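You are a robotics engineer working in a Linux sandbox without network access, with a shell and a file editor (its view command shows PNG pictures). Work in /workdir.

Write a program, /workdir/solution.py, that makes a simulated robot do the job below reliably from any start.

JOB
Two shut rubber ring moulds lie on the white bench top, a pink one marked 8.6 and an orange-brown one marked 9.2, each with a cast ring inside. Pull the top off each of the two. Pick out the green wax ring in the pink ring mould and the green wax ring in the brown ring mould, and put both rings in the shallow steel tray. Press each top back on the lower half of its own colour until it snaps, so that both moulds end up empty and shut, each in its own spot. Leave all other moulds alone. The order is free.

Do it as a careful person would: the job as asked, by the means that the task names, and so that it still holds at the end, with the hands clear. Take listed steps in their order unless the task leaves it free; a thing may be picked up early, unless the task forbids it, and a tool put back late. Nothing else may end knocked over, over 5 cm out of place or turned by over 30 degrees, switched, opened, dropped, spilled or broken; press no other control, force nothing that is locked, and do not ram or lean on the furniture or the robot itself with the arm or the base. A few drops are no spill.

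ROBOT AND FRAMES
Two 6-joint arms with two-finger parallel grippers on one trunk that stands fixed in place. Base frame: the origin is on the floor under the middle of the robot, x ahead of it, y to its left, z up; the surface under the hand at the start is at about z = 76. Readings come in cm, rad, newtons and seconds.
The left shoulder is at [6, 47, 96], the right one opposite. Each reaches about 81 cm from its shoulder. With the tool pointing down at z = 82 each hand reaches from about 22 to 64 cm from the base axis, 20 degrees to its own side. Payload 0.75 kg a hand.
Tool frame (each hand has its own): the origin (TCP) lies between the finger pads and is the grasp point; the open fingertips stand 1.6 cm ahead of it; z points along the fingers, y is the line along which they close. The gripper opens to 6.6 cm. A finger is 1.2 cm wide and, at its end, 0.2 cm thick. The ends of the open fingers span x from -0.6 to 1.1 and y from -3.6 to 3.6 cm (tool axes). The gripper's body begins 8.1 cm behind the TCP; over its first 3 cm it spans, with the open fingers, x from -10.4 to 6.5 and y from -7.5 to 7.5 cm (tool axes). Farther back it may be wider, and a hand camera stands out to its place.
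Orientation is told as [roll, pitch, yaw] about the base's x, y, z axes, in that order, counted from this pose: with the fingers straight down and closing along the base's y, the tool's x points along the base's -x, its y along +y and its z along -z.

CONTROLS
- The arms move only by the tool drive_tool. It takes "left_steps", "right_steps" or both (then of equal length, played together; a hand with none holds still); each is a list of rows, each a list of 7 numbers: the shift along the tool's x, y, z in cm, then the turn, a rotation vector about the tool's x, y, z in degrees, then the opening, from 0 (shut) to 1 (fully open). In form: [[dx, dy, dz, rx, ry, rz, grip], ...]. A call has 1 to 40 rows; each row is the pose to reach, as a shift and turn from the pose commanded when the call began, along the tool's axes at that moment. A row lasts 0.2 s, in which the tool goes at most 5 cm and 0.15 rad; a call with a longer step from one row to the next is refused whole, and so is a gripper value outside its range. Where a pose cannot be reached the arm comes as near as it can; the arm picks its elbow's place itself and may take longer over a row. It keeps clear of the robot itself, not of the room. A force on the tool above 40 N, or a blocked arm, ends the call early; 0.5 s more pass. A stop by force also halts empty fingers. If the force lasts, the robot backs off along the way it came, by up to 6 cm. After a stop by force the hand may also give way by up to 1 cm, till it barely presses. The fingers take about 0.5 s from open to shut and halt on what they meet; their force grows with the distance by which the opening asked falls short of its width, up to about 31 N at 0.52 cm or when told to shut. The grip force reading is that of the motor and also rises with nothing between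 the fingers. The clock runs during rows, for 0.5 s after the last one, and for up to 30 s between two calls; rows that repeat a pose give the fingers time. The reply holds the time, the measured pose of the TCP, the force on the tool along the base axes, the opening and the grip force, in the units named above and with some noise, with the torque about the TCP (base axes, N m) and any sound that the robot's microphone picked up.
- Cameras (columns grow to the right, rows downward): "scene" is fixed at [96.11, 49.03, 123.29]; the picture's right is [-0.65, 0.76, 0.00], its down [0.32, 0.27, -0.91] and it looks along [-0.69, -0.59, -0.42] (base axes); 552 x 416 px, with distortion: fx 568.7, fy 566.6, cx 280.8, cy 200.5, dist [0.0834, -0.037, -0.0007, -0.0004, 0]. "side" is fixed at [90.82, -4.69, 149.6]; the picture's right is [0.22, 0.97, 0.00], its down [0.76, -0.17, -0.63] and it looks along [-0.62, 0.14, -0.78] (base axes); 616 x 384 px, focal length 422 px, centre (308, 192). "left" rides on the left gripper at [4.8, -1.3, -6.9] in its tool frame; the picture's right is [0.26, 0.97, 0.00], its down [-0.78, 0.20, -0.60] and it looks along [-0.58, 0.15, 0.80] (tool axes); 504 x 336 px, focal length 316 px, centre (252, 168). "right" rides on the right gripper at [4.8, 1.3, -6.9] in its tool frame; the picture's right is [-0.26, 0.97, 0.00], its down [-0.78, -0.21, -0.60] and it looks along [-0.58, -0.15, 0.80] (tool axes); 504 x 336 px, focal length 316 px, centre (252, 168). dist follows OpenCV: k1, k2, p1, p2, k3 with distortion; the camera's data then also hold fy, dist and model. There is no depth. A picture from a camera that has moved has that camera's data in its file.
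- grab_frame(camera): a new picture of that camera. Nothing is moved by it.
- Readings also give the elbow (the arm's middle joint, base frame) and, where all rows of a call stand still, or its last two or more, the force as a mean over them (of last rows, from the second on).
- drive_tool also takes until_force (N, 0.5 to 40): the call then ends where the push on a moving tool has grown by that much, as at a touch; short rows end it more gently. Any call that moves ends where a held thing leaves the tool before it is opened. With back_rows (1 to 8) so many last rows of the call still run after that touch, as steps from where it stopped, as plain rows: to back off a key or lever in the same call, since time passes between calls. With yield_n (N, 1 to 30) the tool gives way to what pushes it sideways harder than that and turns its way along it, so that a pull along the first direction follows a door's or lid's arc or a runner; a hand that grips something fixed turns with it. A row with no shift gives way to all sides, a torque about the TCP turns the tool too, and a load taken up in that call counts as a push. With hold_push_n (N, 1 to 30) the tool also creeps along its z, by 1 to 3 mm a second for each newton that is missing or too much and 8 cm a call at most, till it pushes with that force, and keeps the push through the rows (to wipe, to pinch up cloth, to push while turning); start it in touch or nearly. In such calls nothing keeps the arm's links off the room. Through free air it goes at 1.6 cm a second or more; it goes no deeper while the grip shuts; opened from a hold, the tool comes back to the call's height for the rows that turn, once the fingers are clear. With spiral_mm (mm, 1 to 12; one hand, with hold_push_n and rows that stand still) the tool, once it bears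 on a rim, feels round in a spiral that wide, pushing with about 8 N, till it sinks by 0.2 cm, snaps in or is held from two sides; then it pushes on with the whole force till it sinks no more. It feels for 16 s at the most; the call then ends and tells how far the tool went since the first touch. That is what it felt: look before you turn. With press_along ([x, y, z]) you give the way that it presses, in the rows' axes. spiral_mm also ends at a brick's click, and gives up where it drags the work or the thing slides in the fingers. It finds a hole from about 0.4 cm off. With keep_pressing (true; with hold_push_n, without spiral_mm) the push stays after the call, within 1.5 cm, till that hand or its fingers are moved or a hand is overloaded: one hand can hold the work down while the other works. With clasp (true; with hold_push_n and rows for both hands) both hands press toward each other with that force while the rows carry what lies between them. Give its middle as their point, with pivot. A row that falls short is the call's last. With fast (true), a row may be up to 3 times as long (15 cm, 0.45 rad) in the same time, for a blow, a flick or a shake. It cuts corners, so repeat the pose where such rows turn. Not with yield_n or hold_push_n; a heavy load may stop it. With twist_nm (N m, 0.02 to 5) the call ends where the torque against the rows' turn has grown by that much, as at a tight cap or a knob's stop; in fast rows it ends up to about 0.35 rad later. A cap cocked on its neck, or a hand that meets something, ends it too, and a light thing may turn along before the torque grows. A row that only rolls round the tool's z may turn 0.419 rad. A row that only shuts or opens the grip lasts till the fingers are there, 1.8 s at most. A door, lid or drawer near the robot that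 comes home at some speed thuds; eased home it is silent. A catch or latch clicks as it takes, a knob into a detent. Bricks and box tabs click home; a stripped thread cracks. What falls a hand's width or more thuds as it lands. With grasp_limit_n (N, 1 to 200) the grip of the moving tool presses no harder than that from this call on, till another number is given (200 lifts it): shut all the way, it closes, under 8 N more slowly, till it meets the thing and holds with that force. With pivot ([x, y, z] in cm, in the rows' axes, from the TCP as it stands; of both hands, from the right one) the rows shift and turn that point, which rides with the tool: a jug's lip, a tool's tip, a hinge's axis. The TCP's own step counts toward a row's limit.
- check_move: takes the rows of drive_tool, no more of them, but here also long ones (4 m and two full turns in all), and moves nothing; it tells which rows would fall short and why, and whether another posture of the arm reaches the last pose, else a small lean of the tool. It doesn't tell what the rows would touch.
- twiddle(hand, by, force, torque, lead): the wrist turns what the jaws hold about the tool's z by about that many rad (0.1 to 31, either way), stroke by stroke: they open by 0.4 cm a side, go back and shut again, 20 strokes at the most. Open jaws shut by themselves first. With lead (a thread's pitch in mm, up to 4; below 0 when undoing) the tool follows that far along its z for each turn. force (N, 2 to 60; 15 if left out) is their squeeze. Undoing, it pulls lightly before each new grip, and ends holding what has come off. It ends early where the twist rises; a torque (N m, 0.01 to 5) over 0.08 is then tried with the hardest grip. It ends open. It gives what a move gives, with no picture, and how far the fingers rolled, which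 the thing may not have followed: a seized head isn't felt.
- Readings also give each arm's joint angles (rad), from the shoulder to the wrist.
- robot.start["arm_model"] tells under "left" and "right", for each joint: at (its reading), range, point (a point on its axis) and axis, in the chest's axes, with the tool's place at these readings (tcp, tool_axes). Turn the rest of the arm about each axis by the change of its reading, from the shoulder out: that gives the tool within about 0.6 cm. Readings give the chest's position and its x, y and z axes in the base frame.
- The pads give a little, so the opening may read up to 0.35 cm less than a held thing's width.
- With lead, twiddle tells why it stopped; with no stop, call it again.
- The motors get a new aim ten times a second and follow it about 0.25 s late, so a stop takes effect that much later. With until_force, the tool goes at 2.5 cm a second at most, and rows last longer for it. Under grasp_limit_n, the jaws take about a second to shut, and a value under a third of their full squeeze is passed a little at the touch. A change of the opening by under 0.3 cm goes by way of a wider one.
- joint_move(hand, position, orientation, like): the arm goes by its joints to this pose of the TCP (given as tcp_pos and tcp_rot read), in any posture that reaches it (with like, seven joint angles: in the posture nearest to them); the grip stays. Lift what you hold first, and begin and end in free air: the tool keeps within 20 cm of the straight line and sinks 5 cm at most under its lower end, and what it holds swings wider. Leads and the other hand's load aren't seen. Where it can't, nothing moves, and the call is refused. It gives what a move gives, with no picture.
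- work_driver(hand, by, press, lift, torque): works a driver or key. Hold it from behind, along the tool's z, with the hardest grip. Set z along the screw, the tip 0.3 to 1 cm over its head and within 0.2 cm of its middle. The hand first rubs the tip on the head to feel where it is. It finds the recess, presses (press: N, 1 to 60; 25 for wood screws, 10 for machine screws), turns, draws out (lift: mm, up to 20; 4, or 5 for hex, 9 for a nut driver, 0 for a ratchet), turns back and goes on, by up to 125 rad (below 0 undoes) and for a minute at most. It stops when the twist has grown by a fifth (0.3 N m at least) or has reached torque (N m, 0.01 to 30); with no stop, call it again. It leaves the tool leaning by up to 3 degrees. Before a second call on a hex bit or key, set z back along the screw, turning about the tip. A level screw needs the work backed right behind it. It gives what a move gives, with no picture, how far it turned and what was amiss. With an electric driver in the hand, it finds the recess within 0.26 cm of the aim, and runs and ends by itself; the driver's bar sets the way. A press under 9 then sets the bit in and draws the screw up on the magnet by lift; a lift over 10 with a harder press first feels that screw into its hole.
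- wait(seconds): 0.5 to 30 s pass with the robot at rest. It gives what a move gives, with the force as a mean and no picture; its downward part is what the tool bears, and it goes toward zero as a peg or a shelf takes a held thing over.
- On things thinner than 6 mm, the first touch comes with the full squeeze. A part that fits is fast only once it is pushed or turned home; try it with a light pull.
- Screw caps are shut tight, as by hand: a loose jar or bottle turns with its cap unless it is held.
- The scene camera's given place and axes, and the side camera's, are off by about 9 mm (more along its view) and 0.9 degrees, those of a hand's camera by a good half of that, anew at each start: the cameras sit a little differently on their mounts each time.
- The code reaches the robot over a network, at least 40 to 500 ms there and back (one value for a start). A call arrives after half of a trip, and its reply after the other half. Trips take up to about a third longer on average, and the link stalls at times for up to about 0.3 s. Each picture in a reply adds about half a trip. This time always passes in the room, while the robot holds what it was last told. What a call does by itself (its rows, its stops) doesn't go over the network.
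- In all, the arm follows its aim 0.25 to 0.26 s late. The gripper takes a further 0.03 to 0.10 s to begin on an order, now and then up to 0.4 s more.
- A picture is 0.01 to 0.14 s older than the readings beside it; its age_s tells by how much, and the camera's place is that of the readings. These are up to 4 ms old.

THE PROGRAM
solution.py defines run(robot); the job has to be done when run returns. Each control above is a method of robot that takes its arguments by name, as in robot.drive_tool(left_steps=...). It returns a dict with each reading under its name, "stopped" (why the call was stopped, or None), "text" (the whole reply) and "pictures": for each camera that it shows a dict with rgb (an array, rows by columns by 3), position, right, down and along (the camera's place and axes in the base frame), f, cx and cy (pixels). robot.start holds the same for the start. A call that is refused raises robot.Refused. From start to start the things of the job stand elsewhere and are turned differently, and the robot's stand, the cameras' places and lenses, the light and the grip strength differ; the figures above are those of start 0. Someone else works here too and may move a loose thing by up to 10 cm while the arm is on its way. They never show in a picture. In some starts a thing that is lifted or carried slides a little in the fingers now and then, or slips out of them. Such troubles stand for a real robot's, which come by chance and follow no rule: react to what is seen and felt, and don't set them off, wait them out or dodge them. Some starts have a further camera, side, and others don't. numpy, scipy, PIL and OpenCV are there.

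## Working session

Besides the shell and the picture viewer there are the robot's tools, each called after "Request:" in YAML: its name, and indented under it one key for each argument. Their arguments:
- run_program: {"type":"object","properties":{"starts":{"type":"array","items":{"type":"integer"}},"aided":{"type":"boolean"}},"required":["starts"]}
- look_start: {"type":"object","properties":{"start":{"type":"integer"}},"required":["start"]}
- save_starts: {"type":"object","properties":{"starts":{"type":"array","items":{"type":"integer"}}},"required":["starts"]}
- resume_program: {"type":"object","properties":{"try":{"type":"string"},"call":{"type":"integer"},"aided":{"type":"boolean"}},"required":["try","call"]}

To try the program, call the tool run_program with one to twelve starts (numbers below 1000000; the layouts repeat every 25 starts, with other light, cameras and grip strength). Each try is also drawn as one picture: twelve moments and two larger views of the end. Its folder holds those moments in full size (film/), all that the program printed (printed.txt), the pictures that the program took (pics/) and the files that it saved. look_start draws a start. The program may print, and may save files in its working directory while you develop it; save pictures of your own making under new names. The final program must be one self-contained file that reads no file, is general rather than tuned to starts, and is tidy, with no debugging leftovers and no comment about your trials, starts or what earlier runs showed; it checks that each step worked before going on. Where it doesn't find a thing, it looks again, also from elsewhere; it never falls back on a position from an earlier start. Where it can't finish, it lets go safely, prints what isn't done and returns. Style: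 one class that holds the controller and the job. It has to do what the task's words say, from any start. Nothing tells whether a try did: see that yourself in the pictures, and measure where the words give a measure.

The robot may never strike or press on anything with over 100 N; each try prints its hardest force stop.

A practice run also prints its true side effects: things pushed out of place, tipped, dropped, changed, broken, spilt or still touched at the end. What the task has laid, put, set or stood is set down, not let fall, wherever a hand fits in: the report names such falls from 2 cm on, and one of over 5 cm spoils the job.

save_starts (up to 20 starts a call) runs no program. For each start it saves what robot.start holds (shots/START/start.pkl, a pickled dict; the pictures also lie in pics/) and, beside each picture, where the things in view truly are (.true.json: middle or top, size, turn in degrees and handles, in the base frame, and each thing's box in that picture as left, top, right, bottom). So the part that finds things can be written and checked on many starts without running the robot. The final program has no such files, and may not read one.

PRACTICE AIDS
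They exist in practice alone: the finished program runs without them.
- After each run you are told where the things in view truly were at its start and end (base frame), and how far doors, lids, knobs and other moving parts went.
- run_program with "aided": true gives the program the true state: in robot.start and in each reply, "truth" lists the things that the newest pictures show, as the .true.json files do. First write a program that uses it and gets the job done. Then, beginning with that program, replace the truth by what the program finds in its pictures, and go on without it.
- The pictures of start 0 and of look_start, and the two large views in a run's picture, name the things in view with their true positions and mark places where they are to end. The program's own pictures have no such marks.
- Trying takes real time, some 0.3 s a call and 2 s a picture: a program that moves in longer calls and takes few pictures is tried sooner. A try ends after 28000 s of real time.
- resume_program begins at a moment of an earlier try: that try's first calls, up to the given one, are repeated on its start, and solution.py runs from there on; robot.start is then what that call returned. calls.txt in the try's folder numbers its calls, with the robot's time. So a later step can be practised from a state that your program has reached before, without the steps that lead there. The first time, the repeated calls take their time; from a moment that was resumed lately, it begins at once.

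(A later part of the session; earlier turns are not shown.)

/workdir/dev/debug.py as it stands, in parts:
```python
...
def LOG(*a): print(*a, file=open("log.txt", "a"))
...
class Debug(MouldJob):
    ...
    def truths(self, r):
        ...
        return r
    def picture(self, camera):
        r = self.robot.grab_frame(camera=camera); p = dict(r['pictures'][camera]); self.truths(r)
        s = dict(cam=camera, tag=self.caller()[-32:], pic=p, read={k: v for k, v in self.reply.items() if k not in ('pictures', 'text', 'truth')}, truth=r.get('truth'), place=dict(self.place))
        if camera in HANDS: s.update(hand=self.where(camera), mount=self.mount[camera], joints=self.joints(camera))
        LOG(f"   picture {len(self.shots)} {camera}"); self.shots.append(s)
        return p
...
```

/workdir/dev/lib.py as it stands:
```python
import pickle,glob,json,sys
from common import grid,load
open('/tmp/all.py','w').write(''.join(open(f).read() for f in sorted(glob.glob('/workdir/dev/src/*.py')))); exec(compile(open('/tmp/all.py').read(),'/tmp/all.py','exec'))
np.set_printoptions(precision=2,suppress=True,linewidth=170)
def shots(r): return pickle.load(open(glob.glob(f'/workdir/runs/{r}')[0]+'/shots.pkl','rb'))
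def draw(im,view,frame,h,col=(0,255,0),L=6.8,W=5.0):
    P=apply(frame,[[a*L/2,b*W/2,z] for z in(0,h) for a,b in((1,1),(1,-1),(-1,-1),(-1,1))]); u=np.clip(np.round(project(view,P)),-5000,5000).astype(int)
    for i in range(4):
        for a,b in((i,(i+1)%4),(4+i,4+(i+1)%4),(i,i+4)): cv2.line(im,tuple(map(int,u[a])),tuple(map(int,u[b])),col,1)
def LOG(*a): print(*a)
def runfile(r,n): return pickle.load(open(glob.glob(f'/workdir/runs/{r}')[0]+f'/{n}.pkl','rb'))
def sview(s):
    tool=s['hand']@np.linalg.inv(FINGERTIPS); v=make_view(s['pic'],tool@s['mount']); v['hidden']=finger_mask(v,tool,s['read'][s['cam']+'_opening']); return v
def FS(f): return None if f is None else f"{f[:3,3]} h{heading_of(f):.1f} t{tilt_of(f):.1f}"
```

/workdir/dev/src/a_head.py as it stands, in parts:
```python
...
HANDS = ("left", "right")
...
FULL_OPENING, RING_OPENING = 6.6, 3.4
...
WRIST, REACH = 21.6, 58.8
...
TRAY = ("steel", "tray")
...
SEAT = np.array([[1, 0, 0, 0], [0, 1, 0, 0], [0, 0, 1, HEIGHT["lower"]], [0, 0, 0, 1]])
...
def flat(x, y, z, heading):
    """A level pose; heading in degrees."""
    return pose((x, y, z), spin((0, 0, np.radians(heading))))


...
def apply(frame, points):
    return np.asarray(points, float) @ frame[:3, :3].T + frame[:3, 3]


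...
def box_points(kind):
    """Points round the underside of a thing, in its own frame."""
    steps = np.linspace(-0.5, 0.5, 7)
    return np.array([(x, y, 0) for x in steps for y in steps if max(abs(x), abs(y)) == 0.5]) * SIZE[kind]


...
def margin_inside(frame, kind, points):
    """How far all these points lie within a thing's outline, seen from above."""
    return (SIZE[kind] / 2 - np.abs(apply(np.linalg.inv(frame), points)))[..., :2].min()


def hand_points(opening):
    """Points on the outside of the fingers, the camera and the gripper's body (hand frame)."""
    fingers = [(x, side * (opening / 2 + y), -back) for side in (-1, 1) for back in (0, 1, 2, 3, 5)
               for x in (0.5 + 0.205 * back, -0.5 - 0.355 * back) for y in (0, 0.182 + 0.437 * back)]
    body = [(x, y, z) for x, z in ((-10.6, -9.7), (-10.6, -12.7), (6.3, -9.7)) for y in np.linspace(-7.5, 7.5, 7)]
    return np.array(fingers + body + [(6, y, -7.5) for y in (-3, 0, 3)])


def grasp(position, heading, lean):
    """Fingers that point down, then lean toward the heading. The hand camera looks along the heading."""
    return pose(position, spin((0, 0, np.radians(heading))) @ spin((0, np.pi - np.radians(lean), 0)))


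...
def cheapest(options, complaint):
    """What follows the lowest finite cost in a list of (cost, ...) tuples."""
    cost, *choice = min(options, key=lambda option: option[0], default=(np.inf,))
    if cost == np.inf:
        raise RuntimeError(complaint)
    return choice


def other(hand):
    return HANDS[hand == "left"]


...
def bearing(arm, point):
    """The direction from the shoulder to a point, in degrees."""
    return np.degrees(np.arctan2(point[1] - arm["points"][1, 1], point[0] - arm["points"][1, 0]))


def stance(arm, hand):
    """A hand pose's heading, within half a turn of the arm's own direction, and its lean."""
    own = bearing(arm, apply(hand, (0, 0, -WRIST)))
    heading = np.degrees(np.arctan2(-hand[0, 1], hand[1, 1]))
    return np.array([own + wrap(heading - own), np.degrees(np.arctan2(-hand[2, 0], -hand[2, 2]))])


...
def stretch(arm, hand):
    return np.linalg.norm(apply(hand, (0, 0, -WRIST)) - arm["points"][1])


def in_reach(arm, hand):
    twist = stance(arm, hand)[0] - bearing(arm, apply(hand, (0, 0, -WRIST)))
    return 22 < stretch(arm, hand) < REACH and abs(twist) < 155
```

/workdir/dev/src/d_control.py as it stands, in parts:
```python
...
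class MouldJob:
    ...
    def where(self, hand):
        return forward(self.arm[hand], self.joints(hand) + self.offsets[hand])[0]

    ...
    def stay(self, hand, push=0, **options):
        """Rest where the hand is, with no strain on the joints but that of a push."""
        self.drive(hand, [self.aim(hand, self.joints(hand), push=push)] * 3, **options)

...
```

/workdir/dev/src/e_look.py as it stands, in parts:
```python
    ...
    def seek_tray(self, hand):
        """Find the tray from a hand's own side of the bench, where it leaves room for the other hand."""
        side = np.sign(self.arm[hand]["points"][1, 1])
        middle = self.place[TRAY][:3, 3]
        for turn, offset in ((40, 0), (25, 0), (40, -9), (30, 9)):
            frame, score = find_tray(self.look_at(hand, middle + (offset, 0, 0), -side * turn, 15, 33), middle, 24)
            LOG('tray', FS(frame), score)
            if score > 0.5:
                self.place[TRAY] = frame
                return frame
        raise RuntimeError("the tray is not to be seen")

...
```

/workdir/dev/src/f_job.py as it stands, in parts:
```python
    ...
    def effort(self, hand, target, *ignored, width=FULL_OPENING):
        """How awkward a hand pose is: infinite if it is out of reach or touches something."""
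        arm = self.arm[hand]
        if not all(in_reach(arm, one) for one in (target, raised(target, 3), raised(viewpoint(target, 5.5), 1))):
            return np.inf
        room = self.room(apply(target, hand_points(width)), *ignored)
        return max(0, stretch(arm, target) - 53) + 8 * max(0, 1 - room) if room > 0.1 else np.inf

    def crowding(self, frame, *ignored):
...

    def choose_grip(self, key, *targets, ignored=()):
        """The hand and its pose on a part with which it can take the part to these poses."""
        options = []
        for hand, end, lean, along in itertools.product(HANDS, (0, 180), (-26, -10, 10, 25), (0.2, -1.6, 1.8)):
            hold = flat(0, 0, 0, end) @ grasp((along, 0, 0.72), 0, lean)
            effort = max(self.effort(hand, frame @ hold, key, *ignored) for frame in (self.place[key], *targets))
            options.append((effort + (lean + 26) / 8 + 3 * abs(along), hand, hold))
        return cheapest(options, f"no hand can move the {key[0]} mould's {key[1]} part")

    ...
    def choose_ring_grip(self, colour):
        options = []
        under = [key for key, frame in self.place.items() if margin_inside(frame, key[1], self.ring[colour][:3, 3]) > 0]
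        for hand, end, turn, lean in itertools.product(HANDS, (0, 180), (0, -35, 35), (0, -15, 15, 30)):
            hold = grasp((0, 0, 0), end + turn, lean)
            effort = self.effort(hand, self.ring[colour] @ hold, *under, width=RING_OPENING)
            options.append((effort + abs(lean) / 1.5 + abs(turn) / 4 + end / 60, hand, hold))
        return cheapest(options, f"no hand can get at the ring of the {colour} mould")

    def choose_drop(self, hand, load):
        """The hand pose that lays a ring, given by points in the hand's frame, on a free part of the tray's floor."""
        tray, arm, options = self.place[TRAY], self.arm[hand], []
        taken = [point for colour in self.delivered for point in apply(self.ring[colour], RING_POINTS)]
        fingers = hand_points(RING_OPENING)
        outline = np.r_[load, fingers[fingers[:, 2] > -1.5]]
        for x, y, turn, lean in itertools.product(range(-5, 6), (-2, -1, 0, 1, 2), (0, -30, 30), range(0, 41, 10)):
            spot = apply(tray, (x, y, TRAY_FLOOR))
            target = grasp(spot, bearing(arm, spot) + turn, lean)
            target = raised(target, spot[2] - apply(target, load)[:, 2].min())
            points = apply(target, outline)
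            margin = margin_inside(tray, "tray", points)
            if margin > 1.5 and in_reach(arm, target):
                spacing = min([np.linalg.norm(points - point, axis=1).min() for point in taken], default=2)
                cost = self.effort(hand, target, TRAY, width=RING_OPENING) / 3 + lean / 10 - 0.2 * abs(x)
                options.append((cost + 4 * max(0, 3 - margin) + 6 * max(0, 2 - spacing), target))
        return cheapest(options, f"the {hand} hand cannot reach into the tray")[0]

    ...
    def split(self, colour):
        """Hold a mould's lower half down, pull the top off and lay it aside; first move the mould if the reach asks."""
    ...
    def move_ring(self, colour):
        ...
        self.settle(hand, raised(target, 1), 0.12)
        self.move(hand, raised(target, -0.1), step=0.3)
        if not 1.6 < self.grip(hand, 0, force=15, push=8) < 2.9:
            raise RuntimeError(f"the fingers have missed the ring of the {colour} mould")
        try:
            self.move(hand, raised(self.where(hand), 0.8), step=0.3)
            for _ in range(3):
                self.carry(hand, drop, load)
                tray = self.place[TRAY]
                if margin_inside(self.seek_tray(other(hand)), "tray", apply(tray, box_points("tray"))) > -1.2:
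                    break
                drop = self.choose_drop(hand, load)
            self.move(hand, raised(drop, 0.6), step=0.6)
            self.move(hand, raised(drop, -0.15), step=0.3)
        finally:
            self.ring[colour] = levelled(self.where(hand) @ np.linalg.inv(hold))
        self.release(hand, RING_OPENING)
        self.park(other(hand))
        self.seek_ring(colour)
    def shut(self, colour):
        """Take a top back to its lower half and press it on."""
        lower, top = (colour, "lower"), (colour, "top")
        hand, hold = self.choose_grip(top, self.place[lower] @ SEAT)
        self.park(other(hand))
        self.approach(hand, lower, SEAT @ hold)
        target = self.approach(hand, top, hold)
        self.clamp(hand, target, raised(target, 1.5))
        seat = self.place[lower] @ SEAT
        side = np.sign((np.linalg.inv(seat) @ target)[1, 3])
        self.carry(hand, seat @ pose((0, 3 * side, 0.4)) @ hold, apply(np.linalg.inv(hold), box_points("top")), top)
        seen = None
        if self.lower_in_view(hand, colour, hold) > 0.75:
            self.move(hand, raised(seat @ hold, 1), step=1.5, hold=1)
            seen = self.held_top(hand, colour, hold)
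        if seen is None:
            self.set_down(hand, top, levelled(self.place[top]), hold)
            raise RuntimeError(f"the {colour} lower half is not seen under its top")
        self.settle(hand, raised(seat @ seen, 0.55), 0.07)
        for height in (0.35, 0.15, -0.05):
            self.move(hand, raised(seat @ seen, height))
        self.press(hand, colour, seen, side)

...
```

```bash
cd /workdir; cat > dev/ed.py <<'EOF'
A='/workdir/dev/src/a_head.py'; B='/workdir/dev/src/b_vision.py'; C='/workdir/dev/src/c_find.py'; M='/workdir/dev/src/c_more.py'; D='/workdir/dev/src/d_control.py'; E='/workdir/dev/src/e_look.py'; F='/workdir/dev/src/f_job.py'
def sub(f,a,b,n=1):
    s=open(f).read(); assert a in s,(f,a); open(f,'w').write(s.replace(a,b) if n==0 else s.replace(a,b,n))
def redef(f,name,text):
    import ast
    s=open(f).read(); L=s.split('\n'); i=[k for k,l in enumerate(L) if l.lstrip().startswith(f'def {name}(')][0]; ind=len(L[i])-len(L[i].lstrip()); j=i+1
    while j<len(L) and (not L[j].strip() or len(L[j])-len(L[j].lstrip())>ind): j+=1
    while not L[j-1].strip(): j-=1
    if not text:
        while j<len(L) and not L[j].strip(): j+=1
    open(f,'w').write('\n'.join(L[:i]+(text.strip('\n').split('\n') if text else [])+L[j:]))
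EOF
cat > dev/mk.sh <<'EOF'
cd /workdir; cat dev/src/*.py dev/debug.py dev/${1:-main}.py > solution.py; python3 -c "import solution"
EOF
cd dev; python3 - <<'EOF'
from ed import *
sub(F,'''        return max(0, stretch(arm, target) - 53) + 8 * max(0, 1 - room) if room > 0.1 else np.inf
''','''        strain = max(0, stretch(arm, target) - 53) ** 2 / 3 + max(0, twist(arm, target) - 100) / 15
        return strain + 8 * max(0, 1 - room) if room > 0.1 else np.inf
''')
redef(A,'in_reach','''def twist(arm, hand):
    return abs(stance(arm, hand)[0] - bearing(arm, apply(hand, (0, 0, -WRIST))))


def in_reach(arm, hand):
    return 22 < stretch(arm, hand) < REACH and twist(arm, hand) < 155
''')
sub(F,'abs(lean) / 1.5 + abs(turn) / 4 + end / 60','abs(lean) + abs(turn) / 3 + end / 45')
sub(F,'width=RING_OPENING) / 3 + lean / 10','width=RING_OPENING) / 5 + lean / 10')
redef(F,'choose_grip','''    def choose_grip(self, key, target, then=None):
        """The hand and its pose on a part with which it can take the part to a target and, if possible, farther."""
        options = []
        for hand, end, lean, along in itertools.product(HANDS, (0, 180), (-26, -10, 10, 25), (0.2, -1.6, 1.8)):
            hold = flat(0, 0, 0, end) @ grasp((along, 0, 0.72), 0, lean)
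            effort = max(self.effort(hand, frame @ hold, key) for frame in (self.place[key], target))
            if then is not None and self.effort(hand, then @ hold, key) == np.inf:
                effort += 8
            options.append((effort + (lean + 26) / 5 + 3 * abs(along), hand, hold))
        return cheapest(options, f"no hand can move the {key[0]} mould's {key[1]} part")
''')
sub(F,'self.choose_grip(top, self.place[lower] @ SEAT)','self.choose_grip(top, self.place[lower] @ SEAT, self.home[colour] @ SEAT)')
EOF
python3 t10.py | grep -A3 -E "^(6|14) " | cut -c1-170; sh mk.sh
```

```text
6 brown [40. -5. 76.] h90.0 t0.0 right [90. 42.] [np.float64(42.6), np.float64(54.3)] 0.2
  spot [31.79 -2.8  76.  ] h90.0 t0.0 ring right [90.  0.] 54.3 drop [52.34 -5.19 77.15] [72.07 20.  ] [-3.   -0.    1.15] 56.2
  shut right [-90. -26.] 2.238404837224664 0.3
6 pink [40.  9. 76.] h30.0 t0.0 right [30. 42.] [np.float64(51.8), np.float64(53.8)] 0.2
  shift left [-150.  -26.]
  again [40.  9. 76.] h30.0 t0.0
  spot [37.8  17.21 76.  ] h30.0 t0.0 ring left [30.  0.] 51.1 drop [52.77 -0.21 77.28] [-45.26  30.  ] [2.   0.   1.28] 55.6
--
14 brown [45. -5. 76.] h90.0 t0.0 right [90. 42.] [np.float64(46.7), np.float64(57.6)] 0.1
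  spot [36.79 -2.8  76.  ] h90.0 t0.0 ring right [90.  0.] 57.6 drop [55.8  -2.8  77.28] [41.59 30.  ] [-2.    0.    1.28] 55.8
  shut right [-90. -26.] 1.9768767774218077 0.3
14 pink [42.  9. 76.] h45.0 t0.0 right [45. 42.] [np.float64(50.7), np.float64(53.0)] 0.1
  shift left [-135.  -26.]
  again [42.  9. 76.] h45.0 t0.0
  spot [37.75 16.36 76.  ] h45.0 t0.0 ring left [45.  0.] 52.4 drop [55.8   1.2  77.28] [-42.61  30.  ] [2.   0.   1.28] 56.9
```

Request:
run_program:
  starts: [1,6,14]
  aided: true

```text
start 1: the program ran to its end; ended at 320 s after 207 calls; force stops 0; side effects: none; picture: runs/016_start1/film.png
truly, at the start (base frame, cm): ring mould middle [40.0, 14.0, 77.0], turned -90.0 degrees; steel ring tray top [51.9, 3.2, 76.3], turned 88.0 degrees; ring mould middle [40.0, 0.0, 77.0], turned 0.0 degrees; wax ring middle [40.0, 1.1, 77.6], turned 0.0 degrees; mould top middle [40.0, 0.0, 78.5], turned 0.0 degrees; mould top middle [40.0, 14.0, 78.5], turned -90.0 degrees; steel ring tray middle [51.9, 3.2, 76.8], turned 88.0 degrees; bench scale tare button middle [53.4, -22.5, 77.9], slid to -0.0 (shut 0.0, open 0.2); talc tin lid middle [54.5, 20.0, 77.8], turned -90.0 degrees; talc tin middle [54.5, 20.0, 77.1], turned -90.0 degrees; power switch middle [49.5, 47.2, 96.4], turned to 90.0 degrees (shut 0.0, open 90.0); bench scale middle [62.0, -17.0, 76.9], turned -90.0 degrees; rubber stamp middle [54.0, -34.0, 79.6], turned -84.0 degrees; wax offcut middle [65.2, 9.7, 76.4], turned -50.0 degrees
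truly, at the end (base frame, cm): ring mould middle [40.0, 14.2, 77.0], turned -90.0 degrees; wax ring middle [52.0, 5.3, 76.7], turned -162.0 degrees; steel ring tray top [51.9, 3.2, 76.3], turned 88.0 degrees; ring mould middle [40.1, 0.1, 77.0], turned 0.0 degrees; wax ring middle [52.5, 2.4, 76.7], turned -45.0 degrees; rubber stamp middle [54.0, -34.0, 79.6], turned -84.0 degrees; mould top middle [40.0, 14.2, 78.5], turned -90.0 degrees; bench scale tare button middle [53.4, -22.5, 77.9], slid to -0.0 (shut 0.0, open 0.2); talc tin lid middle [54.5, 20.0, 77.8], turned -90.0 degrees; talc tin middle [54.5, 20.0, 77.1], turned -90.0 degrees; ink pad middle [57.0, -48.0, 76.8], turned -90.0 degrees; bench scale middle [62.0, -17.0, 76.9], turned -90.0 degrees; mould top middle [40.1, 0.1, 78.5], turned 0.0 degrees; batch card middle [69.0, -36.0, 76.0], its own corners [[64.4, -29.7, 76.0], [65.1, -42.7, 76.0], [73.6, -42.3, 76.0], [72.9, -29.3, 76.0]], 100% lying open; steel ring tray middle [51.9, 3.2, 76.8], turned 88.0 degrees; scrap wax tub middle [70.0, 21.0, 78.7], turned -95.0 degrees
truly, parts that move: bench scale tare button slides from 0 (shut) to 2 (open) mm: -0 at the start, -0 to -0 on the way, -0 at the end; power switch turns from 0 (shut) to 90 (open) degrees: 90 at the start, 90 to 90 on the way, 90 at the end

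start 6: the program ran to its end; ended at 326 s after 206 calls; force stops 0; side effects: none; picture: runs/016_start6/film.png
truly, at the start (base frame, cm): ring mould middle [40.0, 9.0, 77.0], turned -90.0 degrees; steel ring tray top [52.6, -2.2, 76.3], turned 85.0 degrees; ring mould middle [40.0, -5.0, 77.0], turned 0.0 degrees; mould top middle [40.0, 9.0, 78.5], turned -90.0 degrees; mould top middle [40.0, -5.0, 78.5], turned 0.0 degrees; emergency stop middle [50.5, 41.3, 105.7], slid to 0.0 (shut 0.0, open 0.7); power switch middle [49.5, 42.2, 96.4], turned to 90.0 degrees (shut 0.0, open 90.0); talc tin lid middle [54.5, 15.0, 77.8], turned -90.0 degrees; talc tin middle [54.5, 15.0, 77.1], turned -90.0 degrees; steel ring tray middle [52.6, -2.2, 76.8], turned 85.0 degrees; zero key middle [54.3, 46.3, 96.3], slid to -0.0 (shut 0.0, open 0.2); bench scale tare button middle [53.4, -27.5, 77.9], slid to -0.0 (shut 0.0, open 0.2); wax offcut middle [65.2, 4.7, 76.4], turned -50.0 degrees
truly, at the end (base frame, cm): ring mould middle [40.0, 8.8, 77.0], turned -90.0 degrees; wax ring middle [53.5, -0.3, 76.7], turned -164.0 degrees; steel ring tray top [52.6, -2.2, 76.3], turned 85.0 degrees; ring mould middle [40.0, -4.7, 77.0], turned 0.0 degrees; wax ring middle [52.3, -3.9, 76.7], turned -17.0 degrees; power switch middle [49.5, 42.2, 96.4], turned to 90.0 degrees (shut 0.0, open 90.0); emergency stop middle [50.5, 41.3, 105.7], slid to 0.0 (shut 0.0, open 0.7); rubber stamp middle [54.0, -39.0, 79.6], turned -84.0 degrees; bench scale tare button middle [53.4, -27.5, 77.9], slid to -0.0 (shut 0.0, open 0.2); mould top middle [40.0, 8.8, 78.5], turned -89.0 degrees; talc tin lid middle [54.5, 15.0, 77.8], turned -90.0 degrees; talc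 tin middle [54.5, 15.0, 77.1], turned -90.0 degrees; ink pad middle [57.0, -53.0, 76.8], turned -90.0 degrees; mould top middle [40.0, -4.7, 78.5], turned 0.0 degrees; bench scale middle [62.0, -22.0, 76.9], turned -90.0 degrees; talc pouch middle [32.4, 65.4, 77.8]
truly, parts that move: emergency stop slides from 0 (shut) to 7 (open) mm: 0 at the start, 0 to 0 on the way, 0 at the end; power switch turns from 0 (shut) to 90 (open) degrees: 90 at the start, 90 to 90 on the way, 90 at the end; zero key slides from 0 (shut) to 2 (open) mm: -0 at the start, -0 to -0 on the way, -0 at the end; bench scale tare button slides from 0 (shut) to 2 (open) mm: -0 at the start, -0 to -0 on the way, -0 at the end

start 14: the program ran to its end; ended at 416 s after 224 calls; force stops 0; side effects: none; picture: runs/016_start14/film.png
truly, at the start (base frame, cm): ring mould middle [45.0, 9.0, 77.0], turned -90.0 degrees; steel ring tray top [55.8, -0.8, 76.3], turned 90.0 degrees; ring mould middle [45.0, -5.0, 77.0], turned 0.0 degrees; wax ring middle [45.0, -3.9, 77.6], turned 0.0 degrees; mould top middle [45.0, 9.0, 78.5], turned -90.0 degrees; talc tin lid middle [59.5, 15.0, 77.8], turned -90.0 degrees; mould top middle [45.0, -5.0, 78.5], turned 0.0 degrees; talc tin middle [59.5, 15.0, 77.1], turned -90.0 degrees; emergency stop middle [55.5, 41.3, 105.7], slid to 0.0 (shut 0.0, open 0.7); steel ring tray middle [55.8, -0.8, 76.8], turned 90.0 degrees; wax offcut middle [70.2, 4.7, 76.4], turned -50.0 degrees; scrap wax tub middle [75.0, 16.0, 78.7], turned -95.0 degrees
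truly, at the end (base frame, cm): ring mould middle [45.0, 9.0, 77.0], turned -90.0 degrees; wax ring middle [56.3, 0.5, 77.0], turned -132.0 degrees; steel ring tray top [55.8, -0.8, 76.3], turned 90.0 degrees; ring mould middle [44.9, -4.7, 77.0], turned 1.0 degrees; wax ring middle [56.5, -2.0, 76.7], turned -49.0 degrees; emergency stop middle [55.5, 41.3, 105.7], slid to 0.0 (shut 0.0, open 0.7); rubber stamp middle [59.0, -39.0, 79.6], turned -84.0 degrees; bench scale tare button middle [58.4, -27.5, 77.9], slid to -0.0 (shut 0.0, open 0.2); mould top middle [45.0, 9.0, 78.5], turned -90.0 degrees; mould top middle [44.9, -4.7, 78.5], turned 1.0 degrees; talc pouch middle [37.4, 65.4, 77.8]; talc tin lid middle [59.5, 15.0, 77.8], turned -90.0 degrees; talc tin middle [59.5, 15.0, 77.1], turned -90.0 degrees; ink pad middle [62.0, -53.0, 76.8], turned -90.0 degrees; bench scale middle [67.0, -22.0, 76.9], turned -90.0 degrees; steel ring tray middle [55.8, -0.8, 76.8], turned 90.0 degrees
truly, parts that move: emergency stop slides from 0 (shut) to 7 (open) mm: 0 at the start, 0 to 0 on the way, 0 at the end; bench scale tare button slides from 0 (shut) to 2 (open) mm: -0 at the start, -0 to -0 on the way, -0 at the end; top unit drawer slides from 0 (shut) to 370 (open) mm: -0 at the start, -0 to -0 on the way, -0 at the end; power switch turns from 0 (shut) to 90 (open) degrees: 90 at the start, 90 to 90 on the way, 90 at the end
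```

```bash
cd /workdir; cat > dev/sum.py <<'EOF'
import sys,glob,re
for d in sorted(glob.glob(f'/workdir/runs/{sys.argv[1]}*'),key=lambda d:int(re.findall(r'start(\d+)',d)[0])):
    out=[]; t='0'
    for l in open(d+'/log.txt'):
        w=l.split()
        if not w: continue
        if re.match(r'^\d+\.\d$',w[0]):
            t=w[0]
            for s in('snap','pop','thud','click','crack'):
                if s in l: out.append(f"<{s}{'@'+w[1].split('/')[-1] if w[1] not in('grip','stay') else ''}{w[3] if w[1]=='stay' else ''}>")
        elif w[0]=='calib': out.append(f"cal{w[1]}:{float(w[2]):.2f}")
        elif w[0]=='STEP': out.append(f"|{w[1][0]}:{w[2]}")
        elif w[0]=='TROUBLE': out.append(f"\n    !!{t} "+' '.join(w[1:])[:110]+'\n   ')
        elif w[0]=='tray': out.append(f"tr{float(w[-1]):.2f}")
        elif w[0]=='ring': out.append(f"r{float(w[-1]):.2f}")
        elif w[0]=='inhand': out.append(f"ih{float(w[-1]):.2f}")
        elif w[0]=='lower': out.append(f"lv{float(w[-1]):.2f}")
        elif w[0]=='stock': out.append('stock'+''.join(k[0] for k in re.findall(r"'(whole|lower|top)'",l)))
        elif w[0] in('heap','NOTE'): out.append('['+l.strip()[:150]+']')
        elif 'Error' in w[0]: out.append('\nCRASH '+l)
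    print(d.split('/')[-1],' '.join(out).replace('0.','.'))
EOF
python3 - <<'EOF'
s=open('/workdir/dev/debug.py').read()
s=s.replace('''    def picture(self, camera):''','''    def stay(self, hand, push=0, **kw):
        h0 = self.heard; super().stay(hand, push, **kw)
        if not kw: LOG(f"{self.reply['time']:.1f} stay {hand} {push} at {self.where(hand)[:3,3]} F{self.reply[hand+'_force']} {self.heard[len(h0):]}"); self.truths(self.reply)
    def picture(self, camera):''')
open('/workdir/dev/debug.py','w').write(s)
EOF
python3 dev/sum.py 016; grep -h -E "^tray|T steel" runs/016*/log.txt; du -sh runs/016*; df -h /workdir | tail -1
```

```text
016_start1 cal10:.08 |b:split <pop> |b:move_ring tr.85 r.42 tr.53 r.57 |b:shut lv.92 ih.99 lv.00 |p:split <snap> |p:split <pop> |p:move_ring tr.87 r.29 tr.58 r.66 r.63 |p:shut lv.89 ih.99 lv.00
016_start6 cal10:.10 |b:split <pop> <snap> <pop@split> |b:move_ring tr.81 r.25 tr.61 r.76 |b:shut lv.89 ih.97 lv.00 |p:split |p:split <pop> |p:move_ring tr.84 r.42 tr.57 r.79 r.63 |p:shut lv.84 ih.95 lv.00
016_start14 cal10:.10 |b:split <pop> <snap> |b:split <pop@split> |b:move_ring tr.86 r.46 tr.51 r.74 |b:shut lv.87 ih.99 lv.00 |p:split <pop> <snap> |p:split <pop@split> |p:move_ring tr.81 r.41 tr.48 tr.47 tr.51 r.82 r.67 |p:shut lv.88 ih.98 lv.00
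      T steel ring tray [51.9, 3.2, 76.8] yaw 88.0 tilt 0 z [76.0, 77.6]
tray [51.21  3.05 76.  ] h88.0 t0.0 0.85130197
tray [51.61  3.03 76.  ] h88.0 t0.0 0.53251696
tray [51.41  3.04 76.  ] h88.0 t0.0 0.8721162
tray [51.41  3.04 76.  ] h88.0 t0.0 0.5828502
      T steel ring tray [55.8, -0.8, 76.8] yaw 90.0 tilt 0 z [76.0, 77.6]
tray [55.76 -1.19 76.  ] h92.0 t0.0 0.86469305
tray [55.96 -0.99 76.  ] h90.0 t0.0 0.510667
tray [55.56 -0.99 76.  ] h90.0 t0.0 0.80754876
tray [55.96 -1.   76.  ] h88.0 t0.0 0.48287448
tray [55.96 -0.99 76.  ] h90.0 t0.0 0.47019476
tray [56.16 -0.99 76.  ] h90.0 t0.0 0.5134275
      T steel ring tray [52.6, -2.2, 76.8] yaw 85.0 tilt 0 z [76.0, 77.6]
tray [52.02 -2.04 76.  ] h84.0 t0.0 0.8115633
tray [52.41 -2.27 76.  ] h86.0 t0.0 0.6070738
tray [52.63 -2.09 76.  ] h84.0 t0.0 0.83774525
tray [52.63 -2.09 76.  ] h84.0 t0.0 0.5650571
32M	runs/016_start1
35M	runs/016_start14
33M	runs/016_start6
/dev/vda        252G  1.9G   80G   3% /
```

View /workdir/runs/016_start14/film.png

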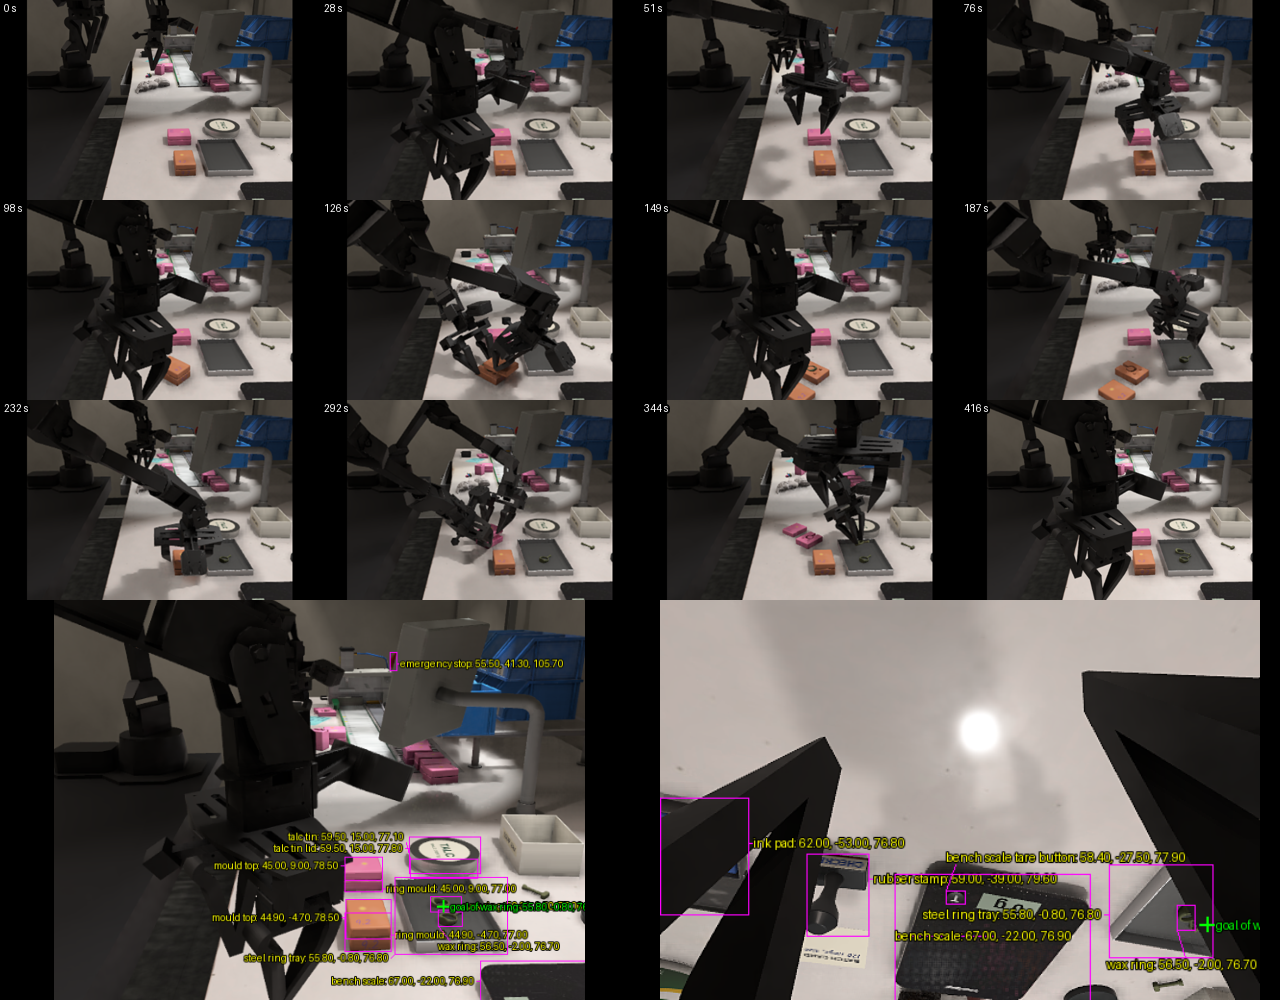

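```bash
cd /workdir/dev; python3 - <<'EOF'
from ed import *
sub(F,'np.linalg.norm(points - point, axis=1).min() for point in taken], default=2)','np.hypot(*(points - point).T[:2]).min() for point in taken], default=2)')
sub(F,'- 0.2 * abs(x)','- 0.7 * abs(x)')
sub(F,'6 * max(0, 2 - spacing)','10 * max(0, 2 - spacing)')
sub(E,'''            if score > 0.5:
''','''            if score > (0.35 if same_spot(frame, self.place[TRAY]) else 0.5):
''')
sub(F,'''                tray = self.place[TRAY]
                if margin_inside(self.seek_tray(other(hand)), "tray", apply(tray, box_points("tray"))) > -1.2:
''','''                if same_spot(self.place[TRAY], self.seek_tray(other(hand))):
''')
sub(A,'def hand_points(','''def same_spot(tray, another):
    return margin_inside(tray, "tray", apply(another, box_points("tray"))) > -1.2


def hand_points(''')
EOF
python3 t10.py | grep drop | cut -c40-170; sh mk.sh
```

```text
ing right [90.  0.] 58.3 drop [54.71  0.01 77.28] [43.98 30.  ] [2.   0.   1.28] 56.9
ing left [45.  0.] 47.5 drop [59.68 -0.51 77.39] [-41.51  40.  ] [-3.    0.    1.39] 57.8
ing right [90.  0.] 58.3 drop [54.48 -1.27 77.39] [73.33 40.  ] [3.   0.   1.39] 55.1
ing left [45.  0.] 47.5 drop [53.34  4.95 77.15] [-11.62  20.  ] [-3.   -2.    1.15] 57.1
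ing right [90.  0.] 54.3 drop [52.34 -5.19 77.15] [72.07 20.  ] [-3.   -0.    1.15] 56.2
ing left [30.  0.] 51.1 drop [52.86  0.79 77.28] [-44.6  30. ] [3.   0.   1.28] 55.0
ing right [90.  0.] 57.6 drop [55.8  -3.8  77.28] [70.94 30.  ] [-3.    0.    1.28] 56.8
ing left [45.  0.] 52.4 drop [54.8   2.2  77.28] [-12.56  30.  ] [3.   1.   1.28] 57.1
ing right [90.  0.] 54.3 drop [50.95 -4.2  77.15] [73.58 20.  ] [-3.    0.    1.15] 55.8
ing left [30.  0.] 49.2 drop [49.85  1.78 77.15] [-15.88  20.  ] [3.   1.   1.15] 56.7
```

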